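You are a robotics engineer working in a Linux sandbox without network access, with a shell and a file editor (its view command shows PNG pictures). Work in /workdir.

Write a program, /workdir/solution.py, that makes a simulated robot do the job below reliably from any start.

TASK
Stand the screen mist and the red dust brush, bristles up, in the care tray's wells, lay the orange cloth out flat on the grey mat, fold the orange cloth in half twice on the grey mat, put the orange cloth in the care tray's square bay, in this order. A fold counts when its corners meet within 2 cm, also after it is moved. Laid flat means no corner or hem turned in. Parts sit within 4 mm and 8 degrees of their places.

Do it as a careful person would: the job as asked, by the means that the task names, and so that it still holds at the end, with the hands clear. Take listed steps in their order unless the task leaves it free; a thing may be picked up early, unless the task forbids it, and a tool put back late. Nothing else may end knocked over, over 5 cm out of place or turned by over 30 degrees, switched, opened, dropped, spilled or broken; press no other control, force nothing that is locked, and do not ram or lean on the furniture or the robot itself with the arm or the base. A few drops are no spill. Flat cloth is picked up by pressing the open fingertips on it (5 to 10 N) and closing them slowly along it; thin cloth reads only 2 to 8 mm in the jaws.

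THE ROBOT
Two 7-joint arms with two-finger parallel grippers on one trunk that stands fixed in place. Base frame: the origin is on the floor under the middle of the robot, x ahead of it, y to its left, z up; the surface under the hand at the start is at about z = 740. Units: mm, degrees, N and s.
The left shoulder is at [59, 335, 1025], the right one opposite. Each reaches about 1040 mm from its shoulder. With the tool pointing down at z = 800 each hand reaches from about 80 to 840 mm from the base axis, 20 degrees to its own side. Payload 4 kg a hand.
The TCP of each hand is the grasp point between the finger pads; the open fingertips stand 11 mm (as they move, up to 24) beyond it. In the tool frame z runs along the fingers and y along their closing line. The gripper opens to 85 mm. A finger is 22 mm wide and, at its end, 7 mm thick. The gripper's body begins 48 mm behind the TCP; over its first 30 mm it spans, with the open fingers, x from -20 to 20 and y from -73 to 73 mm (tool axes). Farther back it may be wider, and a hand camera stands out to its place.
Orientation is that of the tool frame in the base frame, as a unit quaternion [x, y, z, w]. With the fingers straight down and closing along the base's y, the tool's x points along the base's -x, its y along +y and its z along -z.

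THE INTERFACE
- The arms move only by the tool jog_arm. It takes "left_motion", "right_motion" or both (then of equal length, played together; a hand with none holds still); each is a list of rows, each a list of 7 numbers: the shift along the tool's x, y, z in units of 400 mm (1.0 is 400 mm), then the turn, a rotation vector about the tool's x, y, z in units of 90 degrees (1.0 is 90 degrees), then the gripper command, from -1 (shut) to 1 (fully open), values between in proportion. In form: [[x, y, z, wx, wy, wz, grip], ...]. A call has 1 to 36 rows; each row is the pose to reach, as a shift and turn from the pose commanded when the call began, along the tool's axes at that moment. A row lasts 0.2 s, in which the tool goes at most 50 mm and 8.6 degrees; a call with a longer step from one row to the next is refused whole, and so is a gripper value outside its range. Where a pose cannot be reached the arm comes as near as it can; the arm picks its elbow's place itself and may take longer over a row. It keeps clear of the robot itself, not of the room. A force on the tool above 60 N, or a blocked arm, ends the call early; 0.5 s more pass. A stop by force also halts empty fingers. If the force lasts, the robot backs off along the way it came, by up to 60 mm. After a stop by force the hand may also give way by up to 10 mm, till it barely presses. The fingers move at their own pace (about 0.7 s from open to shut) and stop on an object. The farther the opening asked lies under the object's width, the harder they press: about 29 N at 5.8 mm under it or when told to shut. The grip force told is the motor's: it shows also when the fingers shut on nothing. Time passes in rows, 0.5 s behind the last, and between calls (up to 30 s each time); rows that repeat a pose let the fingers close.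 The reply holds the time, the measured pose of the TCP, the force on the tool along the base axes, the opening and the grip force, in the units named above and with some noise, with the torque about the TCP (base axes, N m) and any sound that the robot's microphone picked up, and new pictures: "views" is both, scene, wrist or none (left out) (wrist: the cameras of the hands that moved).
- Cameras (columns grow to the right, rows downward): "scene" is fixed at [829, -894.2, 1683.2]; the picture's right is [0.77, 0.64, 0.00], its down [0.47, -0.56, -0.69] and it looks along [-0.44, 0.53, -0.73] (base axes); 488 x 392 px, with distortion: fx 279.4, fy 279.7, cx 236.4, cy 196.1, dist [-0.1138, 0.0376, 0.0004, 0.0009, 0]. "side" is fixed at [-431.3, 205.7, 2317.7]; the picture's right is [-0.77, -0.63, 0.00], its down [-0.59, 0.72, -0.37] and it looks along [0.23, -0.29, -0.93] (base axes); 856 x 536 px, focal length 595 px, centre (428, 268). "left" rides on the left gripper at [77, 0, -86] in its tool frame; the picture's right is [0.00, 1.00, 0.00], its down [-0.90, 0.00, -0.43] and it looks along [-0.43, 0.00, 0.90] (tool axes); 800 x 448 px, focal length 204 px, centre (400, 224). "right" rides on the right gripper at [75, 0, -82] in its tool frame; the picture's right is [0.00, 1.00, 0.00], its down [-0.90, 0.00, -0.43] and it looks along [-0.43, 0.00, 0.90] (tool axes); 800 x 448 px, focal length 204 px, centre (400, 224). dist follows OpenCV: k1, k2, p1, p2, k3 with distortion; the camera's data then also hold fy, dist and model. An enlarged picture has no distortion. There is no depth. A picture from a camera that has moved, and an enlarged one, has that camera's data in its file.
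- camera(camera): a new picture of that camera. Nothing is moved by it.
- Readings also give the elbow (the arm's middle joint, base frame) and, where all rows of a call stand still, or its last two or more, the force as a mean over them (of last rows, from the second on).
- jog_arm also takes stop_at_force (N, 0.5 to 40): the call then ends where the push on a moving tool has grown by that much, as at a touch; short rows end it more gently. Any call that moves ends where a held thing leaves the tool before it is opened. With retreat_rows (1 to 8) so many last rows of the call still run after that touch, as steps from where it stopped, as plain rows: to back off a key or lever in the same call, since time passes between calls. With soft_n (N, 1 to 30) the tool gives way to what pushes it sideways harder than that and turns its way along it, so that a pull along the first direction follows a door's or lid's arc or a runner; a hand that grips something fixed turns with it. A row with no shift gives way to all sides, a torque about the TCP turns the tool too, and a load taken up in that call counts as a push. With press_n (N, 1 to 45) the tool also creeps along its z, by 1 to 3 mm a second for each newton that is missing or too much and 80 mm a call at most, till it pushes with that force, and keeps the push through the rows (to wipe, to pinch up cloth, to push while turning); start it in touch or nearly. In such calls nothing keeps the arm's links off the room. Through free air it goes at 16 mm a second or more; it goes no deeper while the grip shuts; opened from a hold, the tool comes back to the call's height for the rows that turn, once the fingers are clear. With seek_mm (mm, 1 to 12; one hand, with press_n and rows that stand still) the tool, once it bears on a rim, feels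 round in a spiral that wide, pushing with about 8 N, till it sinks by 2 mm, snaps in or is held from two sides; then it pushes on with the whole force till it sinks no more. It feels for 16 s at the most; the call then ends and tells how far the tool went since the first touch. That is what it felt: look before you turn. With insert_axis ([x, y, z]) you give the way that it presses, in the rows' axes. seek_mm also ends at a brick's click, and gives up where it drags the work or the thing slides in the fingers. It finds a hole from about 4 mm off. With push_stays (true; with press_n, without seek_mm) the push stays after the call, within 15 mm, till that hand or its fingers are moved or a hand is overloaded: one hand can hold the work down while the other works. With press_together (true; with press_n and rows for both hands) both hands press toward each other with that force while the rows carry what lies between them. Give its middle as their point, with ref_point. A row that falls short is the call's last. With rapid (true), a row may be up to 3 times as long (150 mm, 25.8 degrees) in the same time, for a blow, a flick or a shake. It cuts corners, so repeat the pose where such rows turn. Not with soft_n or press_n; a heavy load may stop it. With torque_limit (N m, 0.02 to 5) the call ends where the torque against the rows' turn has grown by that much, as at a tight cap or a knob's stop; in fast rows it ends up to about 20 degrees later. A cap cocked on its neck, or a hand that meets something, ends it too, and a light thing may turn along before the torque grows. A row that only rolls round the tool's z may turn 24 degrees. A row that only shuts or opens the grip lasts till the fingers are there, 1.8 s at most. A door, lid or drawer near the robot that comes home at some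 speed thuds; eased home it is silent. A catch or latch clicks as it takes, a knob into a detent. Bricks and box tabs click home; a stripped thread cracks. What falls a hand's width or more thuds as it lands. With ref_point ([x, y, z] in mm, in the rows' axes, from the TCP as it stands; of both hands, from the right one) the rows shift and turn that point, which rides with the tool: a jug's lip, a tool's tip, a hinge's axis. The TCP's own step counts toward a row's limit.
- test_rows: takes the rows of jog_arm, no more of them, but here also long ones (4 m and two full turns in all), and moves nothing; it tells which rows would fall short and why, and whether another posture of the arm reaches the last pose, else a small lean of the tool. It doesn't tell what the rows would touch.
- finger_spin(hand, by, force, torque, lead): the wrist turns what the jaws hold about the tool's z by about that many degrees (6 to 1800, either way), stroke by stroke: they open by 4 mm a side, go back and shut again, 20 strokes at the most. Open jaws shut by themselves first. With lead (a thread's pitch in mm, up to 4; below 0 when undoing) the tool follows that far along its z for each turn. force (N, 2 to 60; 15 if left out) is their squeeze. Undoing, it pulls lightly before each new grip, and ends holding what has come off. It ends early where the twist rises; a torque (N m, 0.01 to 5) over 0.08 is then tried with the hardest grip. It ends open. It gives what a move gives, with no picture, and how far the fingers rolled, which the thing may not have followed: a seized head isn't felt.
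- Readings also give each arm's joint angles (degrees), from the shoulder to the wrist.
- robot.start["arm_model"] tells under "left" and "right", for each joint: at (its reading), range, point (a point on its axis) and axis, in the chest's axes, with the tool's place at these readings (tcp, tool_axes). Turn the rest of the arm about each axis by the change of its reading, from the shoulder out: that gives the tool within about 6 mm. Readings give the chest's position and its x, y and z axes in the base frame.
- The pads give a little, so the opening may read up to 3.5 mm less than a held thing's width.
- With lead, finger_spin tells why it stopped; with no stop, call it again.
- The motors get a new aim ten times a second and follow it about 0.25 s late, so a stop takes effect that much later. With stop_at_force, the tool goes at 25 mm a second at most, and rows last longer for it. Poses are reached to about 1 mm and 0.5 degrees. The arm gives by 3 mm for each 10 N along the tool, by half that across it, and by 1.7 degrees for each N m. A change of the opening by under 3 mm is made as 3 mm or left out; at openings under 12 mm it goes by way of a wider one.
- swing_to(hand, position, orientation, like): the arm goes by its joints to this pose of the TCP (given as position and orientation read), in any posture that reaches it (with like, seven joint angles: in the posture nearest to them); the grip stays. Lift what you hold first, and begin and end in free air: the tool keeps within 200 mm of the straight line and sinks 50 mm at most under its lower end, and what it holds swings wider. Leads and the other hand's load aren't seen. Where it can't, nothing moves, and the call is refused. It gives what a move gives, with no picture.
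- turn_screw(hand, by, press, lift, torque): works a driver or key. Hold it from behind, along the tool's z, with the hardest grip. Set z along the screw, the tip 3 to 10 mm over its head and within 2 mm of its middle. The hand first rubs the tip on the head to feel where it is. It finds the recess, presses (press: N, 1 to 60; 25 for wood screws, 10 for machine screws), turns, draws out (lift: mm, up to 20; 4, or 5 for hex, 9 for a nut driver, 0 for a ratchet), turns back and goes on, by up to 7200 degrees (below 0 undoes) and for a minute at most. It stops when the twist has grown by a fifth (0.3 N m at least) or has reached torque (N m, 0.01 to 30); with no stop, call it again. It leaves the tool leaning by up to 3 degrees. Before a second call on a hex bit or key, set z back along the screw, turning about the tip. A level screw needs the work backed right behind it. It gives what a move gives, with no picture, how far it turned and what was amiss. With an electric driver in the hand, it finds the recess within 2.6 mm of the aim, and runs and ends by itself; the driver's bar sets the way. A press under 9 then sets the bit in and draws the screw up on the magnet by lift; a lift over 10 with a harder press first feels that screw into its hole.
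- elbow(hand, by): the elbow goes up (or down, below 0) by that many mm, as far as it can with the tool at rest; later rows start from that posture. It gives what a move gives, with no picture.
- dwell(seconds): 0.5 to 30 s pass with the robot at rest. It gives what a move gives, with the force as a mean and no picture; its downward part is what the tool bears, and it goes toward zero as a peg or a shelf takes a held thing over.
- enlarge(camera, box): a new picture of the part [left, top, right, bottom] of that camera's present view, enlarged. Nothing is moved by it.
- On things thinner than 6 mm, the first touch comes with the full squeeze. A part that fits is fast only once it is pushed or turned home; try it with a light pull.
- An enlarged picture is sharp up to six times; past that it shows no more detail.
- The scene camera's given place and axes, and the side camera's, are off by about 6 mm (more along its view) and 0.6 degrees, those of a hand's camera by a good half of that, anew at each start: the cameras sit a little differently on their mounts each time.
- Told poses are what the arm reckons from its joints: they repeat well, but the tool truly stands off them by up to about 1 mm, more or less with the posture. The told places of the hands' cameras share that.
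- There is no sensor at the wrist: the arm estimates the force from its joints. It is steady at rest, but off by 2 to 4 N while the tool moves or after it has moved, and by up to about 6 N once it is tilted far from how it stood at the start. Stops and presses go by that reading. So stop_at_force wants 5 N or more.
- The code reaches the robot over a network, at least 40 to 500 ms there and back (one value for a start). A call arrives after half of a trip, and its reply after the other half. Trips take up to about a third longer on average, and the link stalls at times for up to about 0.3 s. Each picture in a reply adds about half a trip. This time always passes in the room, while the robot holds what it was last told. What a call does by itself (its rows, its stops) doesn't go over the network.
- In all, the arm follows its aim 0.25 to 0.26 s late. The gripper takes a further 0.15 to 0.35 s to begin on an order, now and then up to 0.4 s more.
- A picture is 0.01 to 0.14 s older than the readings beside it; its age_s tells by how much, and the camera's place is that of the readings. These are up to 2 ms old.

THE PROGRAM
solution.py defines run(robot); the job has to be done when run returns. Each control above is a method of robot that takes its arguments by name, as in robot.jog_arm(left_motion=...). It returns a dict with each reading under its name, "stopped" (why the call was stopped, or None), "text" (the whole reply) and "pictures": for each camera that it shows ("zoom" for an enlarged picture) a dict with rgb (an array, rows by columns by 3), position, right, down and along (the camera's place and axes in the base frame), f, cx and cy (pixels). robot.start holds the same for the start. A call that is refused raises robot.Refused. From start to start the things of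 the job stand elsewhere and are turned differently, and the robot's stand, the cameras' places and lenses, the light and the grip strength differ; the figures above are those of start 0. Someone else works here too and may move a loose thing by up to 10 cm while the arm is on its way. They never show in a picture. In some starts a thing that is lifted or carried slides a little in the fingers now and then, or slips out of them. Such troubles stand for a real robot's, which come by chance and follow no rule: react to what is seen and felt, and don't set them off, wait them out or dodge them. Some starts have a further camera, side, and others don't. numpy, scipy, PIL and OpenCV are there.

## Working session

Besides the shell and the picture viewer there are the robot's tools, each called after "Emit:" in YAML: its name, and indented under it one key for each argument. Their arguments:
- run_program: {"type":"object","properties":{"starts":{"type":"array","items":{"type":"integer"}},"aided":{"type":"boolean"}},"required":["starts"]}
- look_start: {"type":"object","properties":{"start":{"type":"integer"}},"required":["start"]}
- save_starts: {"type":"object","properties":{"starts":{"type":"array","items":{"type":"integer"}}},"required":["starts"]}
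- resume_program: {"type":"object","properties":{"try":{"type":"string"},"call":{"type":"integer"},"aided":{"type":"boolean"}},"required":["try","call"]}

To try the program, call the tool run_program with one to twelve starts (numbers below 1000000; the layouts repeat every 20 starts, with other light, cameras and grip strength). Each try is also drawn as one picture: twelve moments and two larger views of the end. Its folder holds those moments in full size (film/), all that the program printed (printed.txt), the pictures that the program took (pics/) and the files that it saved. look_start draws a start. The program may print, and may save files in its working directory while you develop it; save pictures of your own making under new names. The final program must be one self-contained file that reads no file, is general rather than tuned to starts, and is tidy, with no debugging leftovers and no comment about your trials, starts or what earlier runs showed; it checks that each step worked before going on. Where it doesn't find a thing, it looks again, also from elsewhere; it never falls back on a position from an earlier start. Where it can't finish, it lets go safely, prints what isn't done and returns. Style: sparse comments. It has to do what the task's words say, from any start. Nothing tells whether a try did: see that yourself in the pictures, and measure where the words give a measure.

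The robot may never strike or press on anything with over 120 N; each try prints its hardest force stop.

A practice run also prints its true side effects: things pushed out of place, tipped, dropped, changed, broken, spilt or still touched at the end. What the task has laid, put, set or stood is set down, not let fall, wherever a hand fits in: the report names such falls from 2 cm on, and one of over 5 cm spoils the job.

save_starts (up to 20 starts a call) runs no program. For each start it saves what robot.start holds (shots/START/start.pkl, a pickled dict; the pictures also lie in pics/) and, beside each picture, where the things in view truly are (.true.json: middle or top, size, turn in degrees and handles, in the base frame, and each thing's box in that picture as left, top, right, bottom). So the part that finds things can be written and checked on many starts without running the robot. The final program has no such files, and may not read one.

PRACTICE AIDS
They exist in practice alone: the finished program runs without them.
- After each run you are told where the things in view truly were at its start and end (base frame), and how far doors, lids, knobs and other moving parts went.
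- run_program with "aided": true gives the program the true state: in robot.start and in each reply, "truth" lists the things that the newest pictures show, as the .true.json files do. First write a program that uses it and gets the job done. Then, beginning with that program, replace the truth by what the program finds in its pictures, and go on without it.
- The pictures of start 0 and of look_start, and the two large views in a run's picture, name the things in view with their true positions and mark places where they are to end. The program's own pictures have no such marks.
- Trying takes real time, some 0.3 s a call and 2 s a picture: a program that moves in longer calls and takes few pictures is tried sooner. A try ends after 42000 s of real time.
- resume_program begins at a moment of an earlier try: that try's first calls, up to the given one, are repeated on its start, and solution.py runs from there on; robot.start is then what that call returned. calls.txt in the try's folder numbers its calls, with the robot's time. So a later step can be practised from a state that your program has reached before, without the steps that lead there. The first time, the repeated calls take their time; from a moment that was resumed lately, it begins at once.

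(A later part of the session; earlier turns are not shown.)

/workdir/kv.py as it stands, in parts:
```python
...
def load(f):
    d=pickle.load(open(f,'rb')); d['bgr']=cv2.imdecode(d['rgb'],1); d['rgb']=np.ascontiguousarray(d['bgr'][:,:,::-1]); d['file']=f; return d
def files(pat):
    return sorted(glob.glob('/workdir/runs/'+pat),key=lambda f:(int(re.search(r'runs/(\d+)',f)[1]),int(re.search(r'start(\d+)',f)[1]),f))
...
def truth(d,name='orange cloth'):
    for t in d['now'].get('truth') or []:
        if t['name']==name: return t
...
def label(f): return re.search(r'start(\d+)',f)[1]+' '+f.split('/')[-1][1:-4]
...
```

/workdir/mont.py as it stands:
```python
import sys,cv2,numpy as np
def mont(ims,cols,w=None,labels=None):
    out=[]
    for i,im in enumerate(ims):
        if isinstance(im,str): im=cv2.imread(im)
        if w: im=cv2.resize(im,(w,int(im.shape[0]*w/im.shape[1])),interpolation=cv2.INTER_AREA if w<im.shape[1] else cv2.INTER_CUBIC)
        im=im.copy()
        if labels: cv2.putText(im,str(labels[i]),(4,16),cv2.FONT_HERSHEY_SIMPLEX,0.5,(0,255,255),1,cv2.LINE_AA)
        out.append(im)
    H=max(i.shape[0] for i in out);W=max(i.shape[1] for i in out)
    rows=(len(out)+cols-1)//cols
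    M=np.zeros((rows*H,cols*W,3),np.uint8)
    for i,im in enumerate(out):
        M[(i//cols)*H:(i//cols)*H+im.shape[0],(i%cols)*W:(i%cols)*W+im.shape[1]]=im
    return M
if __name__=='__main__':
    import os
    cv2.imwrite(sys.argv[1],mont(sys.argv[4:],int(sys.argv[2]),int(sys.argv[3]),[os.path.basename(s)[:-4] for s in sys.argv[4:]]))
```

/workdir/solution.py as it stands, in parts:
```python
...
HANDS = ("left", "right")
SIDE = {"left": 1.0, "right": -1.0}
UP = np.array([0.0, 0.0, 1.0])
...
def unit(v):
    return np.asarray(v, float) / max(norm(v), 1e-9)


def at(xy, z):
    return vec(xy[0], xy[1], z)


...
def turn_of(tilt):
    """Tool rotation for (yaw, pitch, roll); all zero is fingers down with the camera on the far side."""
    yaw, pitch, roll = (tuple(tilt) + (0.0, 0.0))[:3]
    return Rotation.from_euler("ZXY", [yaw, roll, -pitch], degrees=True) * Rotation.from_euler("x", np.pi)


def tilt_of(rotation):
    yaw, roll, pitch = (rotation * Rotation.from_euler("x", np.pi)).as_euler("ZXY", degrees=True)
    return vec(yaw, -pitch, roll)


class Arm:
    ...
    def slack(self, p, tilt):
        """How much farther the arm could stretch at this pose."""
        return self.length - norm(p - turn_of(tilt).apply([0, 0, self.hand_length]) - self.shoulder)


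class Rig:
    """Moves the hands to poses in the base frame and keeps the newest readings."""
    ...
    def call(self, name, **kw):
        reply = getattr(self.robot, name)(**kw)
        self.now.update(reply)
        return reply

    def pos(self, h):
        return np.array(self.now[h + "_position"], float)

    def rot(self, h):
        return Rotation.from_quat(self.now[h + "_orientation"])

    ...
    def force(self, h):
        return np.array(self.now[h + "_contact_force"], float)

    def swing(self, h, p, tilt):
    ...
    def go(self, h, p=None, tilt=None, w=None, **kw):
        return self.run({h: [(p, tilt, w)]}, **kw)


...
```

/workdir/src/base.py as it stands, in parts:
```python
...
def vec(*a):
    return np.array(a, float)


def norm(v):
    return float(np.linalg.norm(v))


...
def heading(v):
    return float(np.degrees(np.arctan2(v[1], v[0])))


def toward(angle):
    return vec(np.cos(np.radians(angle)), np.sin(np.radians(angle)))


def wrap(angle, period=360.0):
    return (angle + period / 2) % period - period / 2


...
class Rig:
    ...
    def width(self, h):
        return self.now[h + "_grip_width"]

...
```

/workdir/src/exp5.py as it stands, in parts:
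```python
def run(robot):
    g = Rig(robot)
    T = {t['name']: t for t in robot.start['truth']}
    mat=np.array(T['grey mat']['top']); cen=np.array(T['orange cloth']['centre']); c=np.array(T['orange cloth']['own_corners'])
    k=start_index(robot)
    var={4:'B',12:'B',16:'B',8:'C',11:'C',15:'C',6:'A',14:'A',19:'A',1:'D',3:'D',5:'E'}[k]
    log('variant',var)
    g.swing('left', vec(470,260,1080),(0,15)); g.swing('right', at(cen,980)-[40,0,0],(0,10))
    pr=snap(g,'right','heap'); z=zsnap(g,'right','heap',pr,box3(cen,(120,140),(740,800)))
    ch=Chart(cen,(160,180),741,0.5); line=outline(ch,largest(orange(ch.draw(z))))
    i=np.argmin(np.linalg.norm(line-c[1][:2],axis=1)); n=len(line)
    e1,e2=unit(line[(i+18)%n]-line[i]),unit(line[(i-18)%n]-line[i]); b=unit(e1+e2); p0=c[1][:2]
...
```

View /workdir/tmp/b.png

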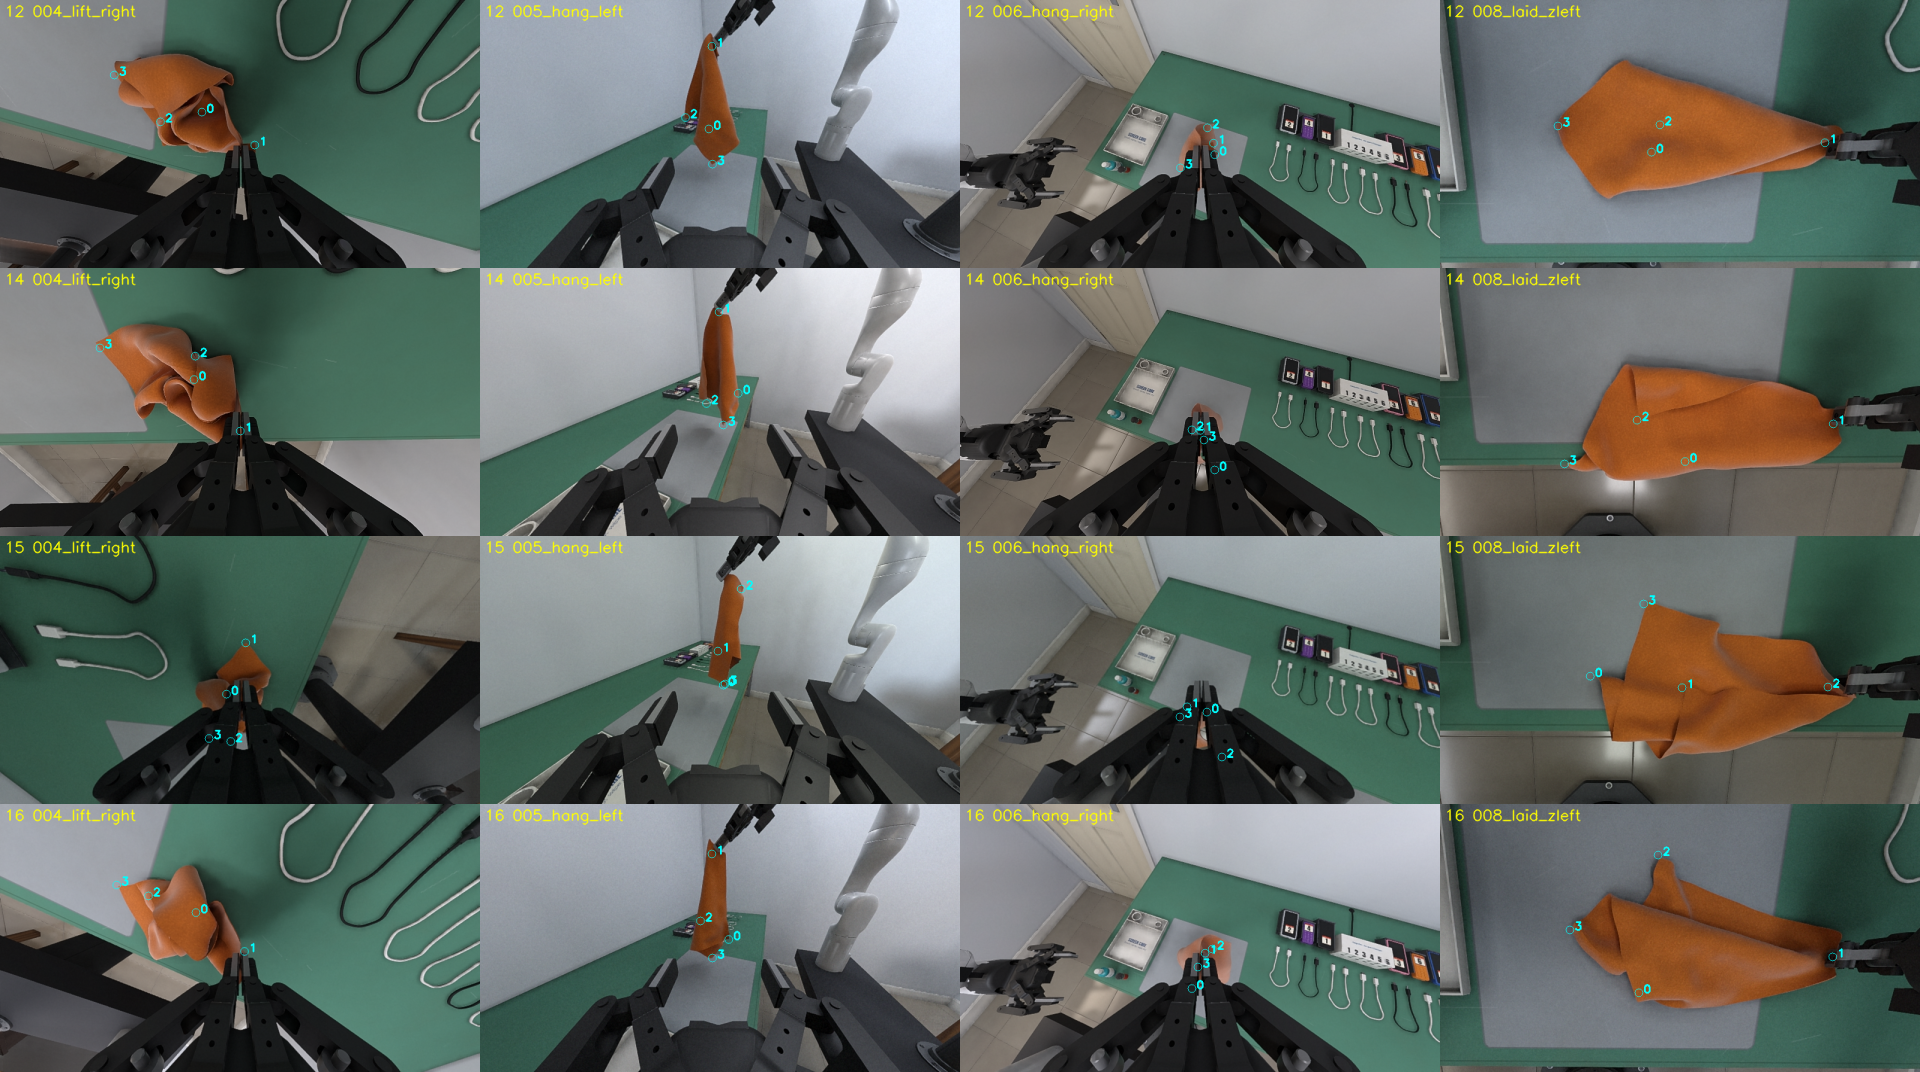

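View /workdir/tmp/a.png

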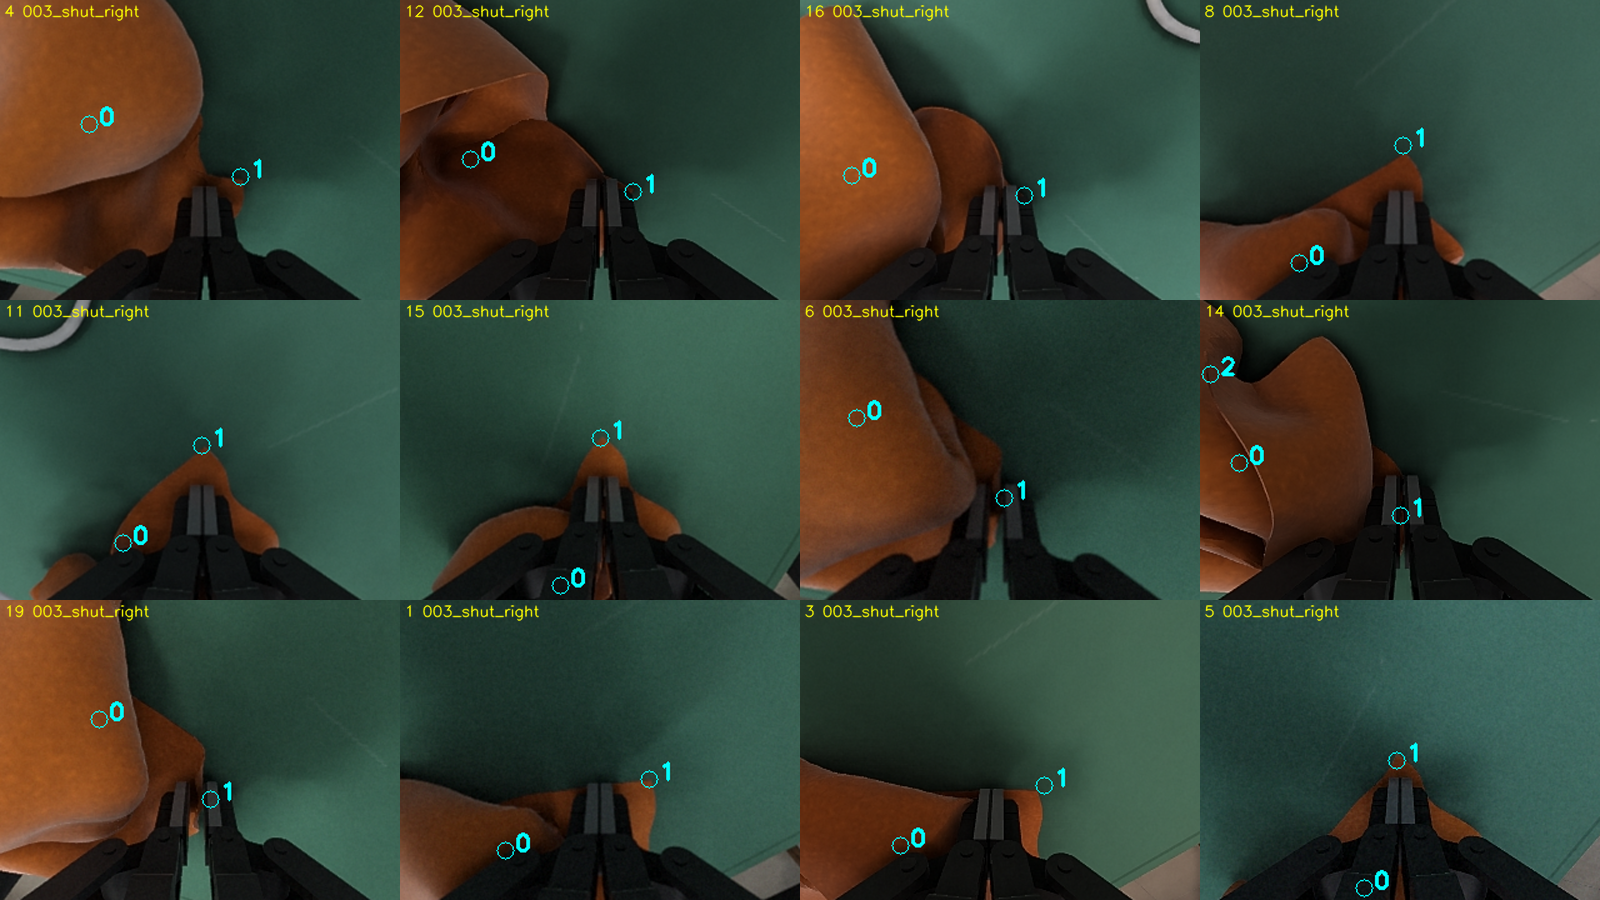

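```bash
cd /workdir; cat > src/vis.py <<'E'


def project(pic, points):
    d = np.asarray(points, float) - pic["position"]
    depth = np.maximum(d @ pic["along"], 1e-3)
    x, y = (d @ pic["right"]) / depth, (d @ pic["down"]) / depth
    if pic.get("dist") is not None:
        k1, k2, p1, p2, k3 = pic["dist"]
        r2 = np.minimum(x * x + y * y, 6.0)
        grow = 1 + r2 * (k1 + r2 * (k2 + r2 * k3))
        x, y = x * grow + 2 * p1 * x * y + p2 * (r2 + 2 * x * x), y * grow + 2 * p2 * x * y + p1 * (r2 + 2 * y * y)
    return np.stack([pic["cx"] + pic["f"] * x, pic["cy"] + pic.get("fy", pic["f"]) * y], -1)


def lift_to(xy, z):
    xy = np.asarray(xy, float)
    return np.concatenate([xy, np.broadcast_to(z, xy.shape[:-1])[..., None]], -1)


def sample(pic, image, points):
    """The image's values where the points show; NaN outside the picture."""
    uv = project(pic, points) - 0.5
    return ndimage.map_coordinates(image, [uv[..., 1], uv[..., 0]], order=1, cval=np.nan)


def remounted(pic, fix):
    """The picture with its camera shifted (mm) and turned (degrees) along its own axes."""
    axes = np.array([pic["right"], pic["down"], pic["along"]])
    right, down, along = Rotation.from_rotvec(fix[3:], degrees=True).as_matrix().T @ axes
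    return dict(pic, position=pic["position"] + fix[:3] @ axes, right=right, down=down, along=along)


def channels(rgb, blur=0.7):
    return np.moveaxis(cv2.GaussianBlur(rgb.astype(np.float32), (0, 0), blur), -1, 0)


def warmth(rgb, blur=0.7):
    """Below zero on the green bench, near zero on grey, above zero on orange and red."""
    r, g, _ = channels(rgb, blur)
    return (r - g) / (r + g + 8)


def green(rgb):
    r, g, b = channels(rgb)
    return (g - r > 0.14 * (r + g + 8)) & (g > b)


def grey(rgb):
    r, g, b = channels(rgb)
    return (np.abs(r - g) < 0.1 * (r + g)) & (np.abs(b - g) < 0.16 * (b + g)) & (g > 48)


def orange(rgb):
    r, g, b = channels(rgb)
    return (r - g > 0.12 * (r + g + 8)) & (r - b > 0.18 * (r + b + 8)) & (g > 0.3 * r)


def disc(radius):
    size = 2 * int(round(radius)) + 1
    return cv2.getStructuringElement(cv2.MORPH_ELLIPSE, (size, size))


def morph(mask, how, radius):
    return cv2.morphologyEx(mask.astype(np.uint8), how, disc(radius)) > 0


def largest(mask):
    labels, count = ndimage.label(mask)
    return labels == 1 + np.argmax(np.bincount(labels.ravel())[1:]) if count else mask


def hull_of(mask):
    out = np.zeros(mask.shape, np.uint8)
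    if mask.any():
        cv2.fillConvexPoly(out, cv2.convexHull(cv2.findNonZero(mask.astype(np.uint8))), 1)
    return out > 0


class Chart:
    """A grid on a level; rows run along x, columns along y."""

    def __init__(self, middle, half, z, cell=1.0):
        self.cell, self.z = cell, z
        self.origin = np.asarray(middle[:2], float) - half
        self.shape = tuple((2 * np.asarray(half) / cell).astype(int) + 1)
        self.xy = self.origin + np.moveaxis(np.indices(self.shape), 0, -1) * cell

    def draw(self, pic, image=None, z=None):
        uv = project(pic, lift_to(self.xy, self.z if z is None else z)).clip(-9, 9999).astype(np.float32) - 0.5
        return cv2.remap(pic["rgb"] if image is None else image, uv[..., 0], uv[..., 1], cv2.INTER_LINEAR)

    def mask(self, pic, test, z=None):
        return self.draw(pic, test(pic["rgb"]).astype(np.float32), z) > 0.5

    def read(self, image, xy):
        cells = np.moveaxis((np.asarray(xy, float) - self.origin) / self.cell, -1, 0)
        return ndimage.map_coordinates(image.astype(np.float32), cells.reshape(2, -1), order=1).reshape(cells.shape[1:])

    def outline(self, mask):
        """The border of the mask as points 1 mm apart, counterclockwise."""
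        found, _ = cv2.findContours(mask.astype(np.uint8), cv2.RETR_EXTERNAL, cv2.CHAIN_APPROX_NONE)
        line = self.origin + max(found, key=len)[:, 0, ::-1] * self.cell
        if cv2.contourArea(line.astype(np.float32), True) < 0:
            line = line[::-1]
        line = ndimage.gaussian_filter1d(line, 1.0 / self.cell, axis=0, mode="wrap")
        line = np.vstack([line, line[:1]])
        run = np.r_[0, np.cumsum(np.linalg.norm(np.diff(line, axis=0), axis=1))]
        return np.stack([np.interp(np.arange(0, run[-1]), run, line[:, k]) for k in (0, 1)], 1)


class Frame:
    """A place and heading on the bench, with half a length and half a width."""

    def __init__(self, middle, angle, half=(0.0, 0.0)):
        self.middle, self.angle, self.half = np.array(middle[:2], float), float(angle), np.array(half, float)
        self.axes = np.array([toward(angle), toward(angle + 90)])

    @classmethod
    def around(cls, points, near=0.0):
        box = cv2.boxPoints(cv2.minAreaRect(np.asarray(points, np.float32))).astype(float)
        frame = cls(box.mean(0), near + wrap(heading(box[1] - box[0]) - near, 90))
        frame.half = np.abs(frame.local(box)).mean(0)
        return frame

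    def world(self, *uv):
        return self.middle + np.asarray(uv[0] if len(uv) == 1 else uv, float) @ self.axes

    def local(self, xy):
        return (np.asarray(xy, float)[..., :2] - self.middle) @ self.axes.T

    def outside(self, xy):
        return (np.abs(self.local(xy)) - self.half).max(-1)

    def corners(self, margin=0.0):
        return self.world(np.array([[-1, -1], [1, -1], [1, 1], [-1, 1]]) * (self.half + margin))
E
cat > src/bench.py <<'E'


def find_mat(pics, z):
    """The wide plain grey patch within the green bench."""
    chart = Chart(vec(650, 0), vec(500, 750), z, 3.0)
    bench = sum(chart.mask(pic, green).astype(int) for pic in pics)
    plain = sum(chart.mask(pic, grey).astype(int) for pic in pics)
    inside = hull_of(morph(bench > 0, cv2.MORPH_OPEN, 4))
    patch = inside & (plain > 0) & (bench == 0)
    room = ndimage.distance_transform_edt(morph(patch, cv2.MORPH_CLOSE, 1)) * chart.cell
    if room.max() < 115:
        return None
    seed = chart.xy[np.unravel_index(room.argmax(), room.shape)]
    worth = np.where(bench > 0, -2.0, patch * 1.0)
    across = np.linspace(-1, 1, 41)
    ring = np.vstack([np.c_[across, across * 0 + s] for s in (-1, 1)] + [np.c_[across * 0 + s, across] for s in (-1, 1)])
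    shifts = np.moveaxis(np.mgrid[-90:91:5, -90:91:5], 0, -1).reshape(-1, 1, 2)
    best = (-np.inf, None)
    for angle in range(-44, 46, 2):
        frame = Frame(seed, angle, MAT_HALF)
        fit = (chart.read(worth, frame.world(ring * (MAT_HALF - 7)) + shifts)
               + chart.read(bench > 0, frame.world(ring * (MAT_HALF + 7)) + shifts)).mean(1)
        if fit.max() > best[0]:
            best = (fit.max(), Frame(seed + shifts[fit.argmax(), 0], angle, MAT_HALF))
    return best[1] if best[0] > 0.7 else None


def mat_edge(pic, mat, z, reach):
    """Points on the level z where the picture turns from the mat's grey to the bench's green."""
    tone, is_grey, is_green = warmth(pic["rgb"]), grey(pic["rgb"]) * 1.0, green(pic["rgb"]) * 1.0
    steps = np.arange(-reach, reach + 0.1, 0.25)
    points = []
    for axis in (0, 1):
        for sign in (-1, 1):
            for along in np.linspace(-0.85, 0.85, 30) * mat.half[1 - axis]:
                uv = np.full((len(steps), 2), along)
                uv[:, axis] = sign * (mat.half[axis] + steps)
                line = lift_to(mat.world(uv), z)
                values = sample(pic, tone, line)
                if np.isnan(values).any() or sample(pic, is_grey, line[:12]).min() < 0.9 \
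                        or sample(pic, is_green, line[-12:]).min() < 0.9:
                    continue
                share = np.clip((values - values[-12:].mean()) / (values[:12].mean() - values[-12:].mean()), 0, 1)
                if np.abs(share - 0.5).mean() > 0.3:
                    points.append(line[min(int(round(share.sum() - 0.5)), len(line) - 1)])
    return np.array(points).reshape(-1, 3)


def fit_mounts(views, mat, z):
    """Refines the mat, the bench's height and both hand cameras' mounts from views of the mat's edge."""
    x = np.r_[mat.middle, mat.angle, mat.half, z, np.zeros(12)]
    prior = np.r_[np.full(3, 1e3), 5, 5, 8, np.tile([3, 3, 3, 0.4, 0.4, 0.4], 2)]
    start = x.copy()

    def unpack(x):
        return Frame(x[:2], x[2], x[3:5]), x[5], {"left": x[6:12], "right": x[12:]}

    def axes_of(pic):
        return np.array([pic["right"], pic["down"], pic["along"]])

    for reach in (16, 9):
        mat, z, fixes = unpack(x)
        seen = []
        for hand, raw in views:
            pic = remounted(raw, fixes[hand])
            seen.append((hand, raw, (mat_edge(pic, mat, z, reach) - pic["position"]) @ axes_of(pic).T))

        def miss(x):
            mat, z, fixes = unpack(x)
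            out = [(x - start) / prior]
            for hand, raw, local in seen:
                pic = remounted(raw, fixes[hand])
                d = local @ axes_of(pic)
                out.append(mat.outside(pic["position"] + d * (z - pic["position"][2]) / d[:, 2:]) / 2.0)
            return np.concatenate(out)

        x = optimize.least_squares(miss, x, loss="soft_l1", f_scale=0.5, x_scale=np.minimum(prior, 3)).x
    return unpack(x)
E
cat > src/const.py <<'E'


BENCH_Z = 740.0
MAT_HALF = vec(190, 200)
E
cat > lib.py <<'E'
import os
for _f in ['base','const','vis','bench','rig','tray','items','cloth']:
    _p=f'/workdir/src/{_f}.py'
    if os.path.exists(_p): exec(compile(open(_p).read(),_p,'exec'))
from kv import load,files,truth,label,marked
from mont import mont
import pickle,time,json,glob
E
python3 - <<'E'
from lib import *
for f in files('005_*/k001*'):
    a,b=load(f),load(f.replace('k001_survey_left','k002_survey_right'))
    t=time.time(); m=find_mat([a,b],740); t1=time.time()-t
    vs=[('left',a),('right',b)]+[(h,load(g)) for h,p in(('left','k003*'),('left','k007*'),('right','k004*')) for g in glob.glob(f.rsplit('/',1)[0]+'/'+p)]
    mt=np.array(truth(a,'grey mat')['top'][:2])
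    m2,z,fx=fit_mounts(vs,m,740)
    print(label(f),(m.middle-mt).round(),m.angle,round(t1,2),(m2.middle-mt).round(1),round(m2.angle,2),m2.half.round(1),round(z,1),round(time.time()-t,1))
E
```

```text
4 001_survey_left [-1. -2.] 0.0 2.36 [ 1.6 -1.6] -0.05 [191.2 201.2] 737.9 2.9
6 001_survey_left [-2. 11.] 0.0 2.32 [-1.   0.8] 0.1 [190.8 201.1] 739.7 3.2
7 001_survey_left [ 1. -2.] 0.0 2.33 [-0.4 -1.8] 0.18 [190.2 200.2] 742.0 3.3
8 001_survey_left [-1. -2.] 0.0 1.88 [-4.4 -2.3] 0.03 [190.5 200.8] 740.2 2.7
9 001_survey_left [-3.  3.] 0.0 2.43 [-1.3  0.7] 0.22 [190.9 201. ] 740.2 3.1
10 001_survey_left [0. 0.] 0.0 1.87 [ 0.5 -0.5] -0.05 [190.6 200.7] 741.1 2.6
11 001_survey_left [-3. -1.] 0.0 2.27 [-0.6 -1.1] 0.08 [191.2 201.2] 738.9 2.9
12 001_survey_left [ 1. -1.] 0.0 2.47 [-0.9  1.3] 0.01 [190.7 201.2] 739.5 3.3
14 001_survey_left [0. 3.] 0.0 2.23 [ 2.3 -2.1] 0.25 [191. 202.] 741.3 2.8
15 001_survey_left [ 0. -5.] 0.0 2.33 [ 1.3 -3.1] -0.13 [190.9 200.7] 739.4 3.0
16 001_survey_left [ 1. -2.] 0.0 2.19 [-1.  -1.1] 0.06 [190.9 201.1] 737.0 2.8
19 001_survey_left [-7.  0.] 0.0 1.94 [1.8 1.8] 0.04 [191.  201.2] 737.5 2.6
```

```bash
cd /workdir; cat > src/rig.py <<'E'


class Eyes(Rig):
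    """The rig with its hand cameras, calibrated on the mat."""

    def __init__(self, robot):
        super().__init__(robot)
        self.fixes = {h: np.zeros(6) for h in HANDS}
        self.z = BENCH_Z
        self.mat = None

    def raw_picture(self, h):
        return self.call("camera", camera=h)["pictures"][h]

    def picture(self, h, points=None):
        """A picture of the hand's camera, enlarged to the points if there are any."""
        if points is None:
            return remounted(self.raw_picture(h), self.fixes[h])
        first = self.robot.start["pictures"][h]
        carry = self.rot(h) * Rotation.from_quat(self.robot.start[h + "_orientation"]).inv()
        camera = dict(first, **{k: carry.apply(np.array(first[k])) for k in ("right", "down", "along")})
        camera["position"] = self.pos(h) + carry.apply(first["position"] - self.robot.start[h + "_position"])
        uv, size = project(camera, points), np.array(first["rgb"].shape[1::-1])
        low = np.clip(uv.min(0), 0, size - 40)
        box = np.r_[low, np.clip(uv.max(0), low + 40, size)].astype(int).tolist()
        return remounted(self.call("enlarge", camera=h, box=box)["pictures"]["zoom"], self.fixes[h])

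    def rest_pose(self, h):
        return vec(470, 260 * SIDE[h], 1070), (0, 12)

    def reachable(self, h, p, yaw, lean=0.0, spare=18.0):
        """The tilt for this yaw that leans away from the shoulder just enough to reach p."""
        arm = self.arms[h]
        away = toward(heading(p - arm.shoulder))
        for extra in np.arange(0, 75, 2.0):
            tilt = tilt_of(Rotation.from_rotvec(at((away[1], -away[0]), 0) * extra, degrees=True) * turn_of((yaw, lean)))
            wrist = p - turn_of(tilt).apply([0, 0, arm.hand_length]) - arm.shoulder
            rise = np.degrees(np.arcsin(wrist[2] / norm(wrist)))
            bend = np.degrees(np.arccos(min(1.0, norm(wrist) / arm.length))) * 1.15
            if arm.slack(p, tilt) > spare and 90 + rise - bend - lean - extra < 105:
                break
        return tilt

    def survey(self):
        """Brings both arms to their working posture, finds the mat and calibrates the cameras on it."""
        for h in HANDS:
            p, tilt = self.rest_pose(h)
            if not self.swing(h, p, tilt):
                self.go(h, p, self.tilt(h))
                self.swing(h, p + vec(40, 60 * SIDE[h], 40), tilt)
        views = []
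        for shift in (vec(0, 0, 0), vec(130, 0, 30), vec(30, 200, 60), vec(30, -200, 60)):
            self.run({h: [(self.rest_pose(h)[0] + shift, (0, 12), 85)] for h in HANDS})
            views += [(h, self.raw_picture(h)) for h in HANDS]
            self.mat = find_mat([pic for _, pic in views], self.z)
            if self.mat:
                break
        else:
            raise GiveUp("the grey mat was not found")
        for back, out, height, yaw, pitch in ((40, 200, 210, -70, 5), (90, 190, 190, 0, 35), (90, 150, 240, 60, 0)):
            paths = {}
            for h in HANDS:
                p = at(self.mat.world(-back, out * SIDE[h]), self.z + height)
                p[0] = max(p[0], 420 + 2 * pitch)
                paths[h] = [(p, self.reachable(h, p, yaw * SIDE[h], pitch))]
            self.run(paths, hold=1)
            views += [(h, self.raw_picture(h)) for h in HANDS]
        self.mat, self.z, self.fixes = fit_mounts(views, self.mat, self.z)
E
cat >> src/const.py <<'E'


class GiveUp(Exception):
    pass
E
cat > src/dev.py <<'E'

import time as _time, pickle as _pickle
T0=_time.time()
def log(*a):
    with open('log.txt','a') as f: print(*a,file=f)
print=log
def thing(g,name='orange cloth'):
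    for t in g.now.get('truth') or []:
        if t['name'] == name:
            return t
def ints(v): return np.round(np.array(v,float)).astype(int).tolist()
_N=[0]
_call=Rig.call
def _logged(self,name,**kw):
    import sys
    f=sys._getframe(1); st=[]
    while f and len(st)<8:
        st.append(f.f_code.co_name); f=f.f_back
    st=[s for s in st if s not in('run','go','picture','raw_picture','<listcomp>','<dictcomp>','<module>','_run_code','_run_module_as_main','wrapped')]
    try:
        r=_call(self,name,**kw)
    except self.robot.Refused as e:
        log('   REFUSED',name,'/'.join(st[:2]),e); raise
    _N[0]+=1
    s=f"#{_N[0]} {r.get('time_s')}s/{_time.time()-T0:.0f} {name[:4]} {'<'.join(st[:2])}"
    if name not in('camera','enlarge'):
        for h in HANDS:
            if h+'_motion' in kw or kw.get('hand')==h:
                s+=f" | {h[0]} {ints(self.pos(h))} {ints(self.tilt(h))} w{self.width(h)} F{ints(self.force(h))}"
    t=thing(self)
    if t and (name!='jog_arm' or getattr(self,'mat',None) is not None): s+=f" C{ints(t['own_corners'])} {t['lies_open']}"
    if r.get('stopped'): s+=' STOP '+r['stopped'][:70]
    for l in r.get('text','').split('\n'):
        if 'reach' in l or 'sound' in l or 'heard' in l: s+=' !! '+l[:150]
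    log(s.replace(', ',','))
    for c,pic in (r.get('pictures') or {}).items():
        h=kw.get('camera',c)
        d=dict(pic); d['rgb']=cv2.imencode('.png',pic['rgb'][:,:,::-1])[1]; d['hand']=h
        d['fix']=getattr(self,'fixes',{}).get(h); d['z']=getattr(self,'z',740)
        m=getattr(self,'mat',None); d['mat']=None if m is None else (m.middle,m.angle,m.half)
        d['now']={k:v for k,v in self.now.items() if k not in('pictures','text')}
        _pickle.dump(d,open(f"k{_N[0]:03d}_{st[0]}_{h[0]}.pkl",'wb'))
    return r
Rig.call=_logged
E
python3 - <<'E'
import pickle
L=[]
for s in range(20):
    d=pickle.load(open(f'shots/{s}/start.pkl','rb')); L.append(d['left_position'])
open('src/dev.py','a').write(f'''
_LP={L}
def start_index(robot):
    return int(np.argmin(np.linalg.norm(np.array(_LP)-np.array(robot.start['left_position']),axis=1)))
''')
E
cat > src/cloth.py <<'E'


def tip_length(opening):
    """How far the fingertips stand beyond the TCP."""
    return np.sqrt(57 ** 2 - (opening / 2 - 6) ** 2) - 33


def to_tip(tilt, opening):
    """From the TCP to the lowest edge of the fingertips."""
    x, _, z = turn_of(tilt).as_matrix().T
    return z * tip_length(opening) - x * 11 * np.clip(x[2] * 10, -1, 1)


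class Pinch:
    """One finger stays at the anchor; the other starts span away along out and gathers the cloth toward it."""

    def __init__(self, anchor, out, span):
        self.anchor, self.out, self.span = np.array(anchor[:2], float), unit(out), span

    def middle(self, opening):
        return self.anchor + self.out * opening / 2


class Cloth(Eyes):

    def pinch_tilt(self, h, pinch):
        """Both fingertips level, closing along the pinch, pitched as far as the reach needs."""
        p = at(pinch.middle(pinch.span), self.z + 24)
        away = heading(p - self.arms[h].shoulder)
        yaw = away + wrap(heading(pinch.out) + 90 - away, 180)
        for pitch in np.arange(0, 41, 2.0):
            if self.arms[h].slack(p + UP * 40, (yaw, pitch)) > 12:
                break
        return vec(yaw, pitch, 0)

    def pinch(self, pinches, press=8):
        tilts = {h: self.pinch_tilt(h, k) for h, k in pinches.items()}

        def pose(h, opening, height):
            k = pinches[h]
            return at(k.middle(opening), self.z + height) - to_tip(tilts[h], k.span), tilts[h], opening

        self.run({h: [pose(h, k.span, 95)] for h, k in pinches.items()})
        self.run({h: [pose(h, k.span, 20), pose(h, k.span, 3)] for h, k in pinches.items()}, step=30)
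        self.run({h: [(None,)] for h in pinches}, hold=3, press_n=press)
        count = int(max(k.span for k in pinches.values()) / 6)
        self.run({h: [(self.pos(h) + at(k.middle(w) - k.middle(k.span), 0), None, w)
                      for w in np.linspace(k.span, 0, count + 1)[1:]] for h, k in pinches.items()},
                 hold=3, press_n=press)
        self.run({h: [(self.pos(h) + UP * 25,)] for h in pinches}, step=13)
        return {h: self.width(h) > 0.7 for h in pinches}

    def overview(self, hands=HANDS, shift=0.0):
        paths = {}
        for h in hands:
            p = at(self.mat.world(-90, shift + 170 * SIDE[h] * (len(hands) - 1)), self.z + 320)
            paths[h] = [(at(self.pos(h), max(self.pos(h)[2], self.z + 130)),), (p, self.reachable(h, p, self.mat.angle, 8), 85)]
        self.run(paths, hold=1)
        area = Frame(self.mat.world(-15, shift), self.mat.angle, (225, 330))
        return [self.picture(h, lift_to(area.corners(), self.z)) for h in hands]

    def silhouette(self, pics):
        chart = Chart(self.mat.world(0, -100), vec(330, 480), self.z + 1)
        mask = np.all([chart.mask(pic, orange) for pic in pics], 0)
        return chart.outline(largest(morph(mask, cv2.MORPH_OPEN, 1)))
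E
cat > src/exp6.py <<'E'

def corner_at(line,p,k=22):
    n=len(line); i=np.argmin(np.linalg.norm(line-p[:2],axis=1))
    return line[i],unit(line[(i+k)%n]-line[i]),unit(line[(i-k)%n]-line[i])

def lay_two(g, d, outs, spans, H=300):
    m=g.mat; z=g.z
    ang=heading(g.pos('left')-g.pos('right')); rot=wrap(m.angle+90-ang)
    yaws={h:g.tilt(h)[0]+rot for h in HANDS}
    yaws={h:float(np.clip(y,-110,110)) for h,y in yaws.items()}
    def pose(h,u,ht):
        tipp=at(m.world(u,SIDE[h]*d/2),z+ht); t=g.reachable(h,tipp+UP*24,yaws[h])
        return tipp-turn_of(t).apply([0,0,24]),t
    g.run({h:[(g.pos(h)+UP*200,),pose(h,60,H+50),pose(h,190,H+40)] for h in HANDS},step=40,hold=2)
    g.run({h:[pose(h,130,H-20),pose(h,-80,70),pose(h,-135,12),pose(h,-150,4)] for h in HANDS},step=30)
    g.picture('left')
    g.run({h:[(None,)] for h in HANDS},hold=3,press_n=5)
    paths={}
    for h in HANDS:
        o=at(toward(heading(outs[h])+rot),0)
        paths[h]=[(g.pos(h)+o*w/2,None,w) for w in np.linspace(0,spans[h],7)[1:]]
    g.run(paths,hold=1,press_n=5)

def run(robot):
    g = Cloth(robot); k=start_index(robot)
    g.survey(); m=g.mat; z=g.z
    log('mat',m.middle,m.angle,m.half,z,{h:f.round(2).tolist() for h,f in g.fixes.items()})
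    g.go('left',*g.rest_pose('left'))
    for span in (45,60,80):
        pics=g.overview(['right'],-250); line=g.silhouette(pics)
        c=np.array(thing(g)['own_corners'])
        tp,e1,e2=corner_at(line,c[1],16); b=unit(e1+e2)
        pk=Pinch(tp+b*(span+8),-b,span)
        held=g.pinch({'right':pk})['right']; log('HEAP',span,held)
        if held: break
    else: return
    yaw=g.tilt('right')[0]
    def pose(v,ht):
        p=at(m.world(-40,v),z+ht); return p,g.reachable('right',p,yaw)
    g.run({'right':[(g.pos('right')+UP*200,),pose(40,440),pose(160,430)],'left':[(at(m.world(-120,400),1100),)]},step=40,hold=2)
    g.run({'right':[pose(100,370),pose(-160,100),pose(-230,40),pose(-260,32)]},step=32)
    A=g.pos('right')[:2]
    for span in (50,65,80):
        pics=g.overview(['left'],0); line=g.silhouette(pics)
        r=np.linalg.norm(line-A,axis=1); C=line[r.argmax()]; ax=unit(C-A); off=(line-A)@vec(-ax[1],ax[0])
        best=None
        for s in(-1,1):
            sc=np.where(r>200,s*off/np.maximum(r,1)+0.0004*r,-9); i=sc.argmax()
            if best is None or r[i]<r[best]: best=i
        tp,e1,e2=corner_at(line,line[best]); b=unit(e1+e2)
        log('KITE A',ints(A),'C',ints(C),'P',ints(tp),r[best],heading(b))
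        pk2=Pinch(tp+b*(span+8),-b,span)
        held=g.pinch({'left':pk2})['left']; log('KITE',span,held)
        if held: break
    else: return
    d=norm(pk2.anchor-A)-5
    lay_two(g,d,{'left':pk2.out,'right':pk.out},{'left':pk2.span,'right':pk.span},330)
    pics=g.overview()
E
cat > build.sh <<'E'
#!/bin/bash
cd /workdir/src; L=""; for f in base const vis bench rig tray items cloth; do [ -f $f.py ] && L="$L $f.py"; done
cat $L $(for a in "$@"; do echo $a.py; done) > ../solution.py; python3 -m py_compile ../solution.py; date
E
chmod +x build.sh; ./build.sh dev exp6
```

```text
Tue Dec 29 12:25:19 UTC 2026
```

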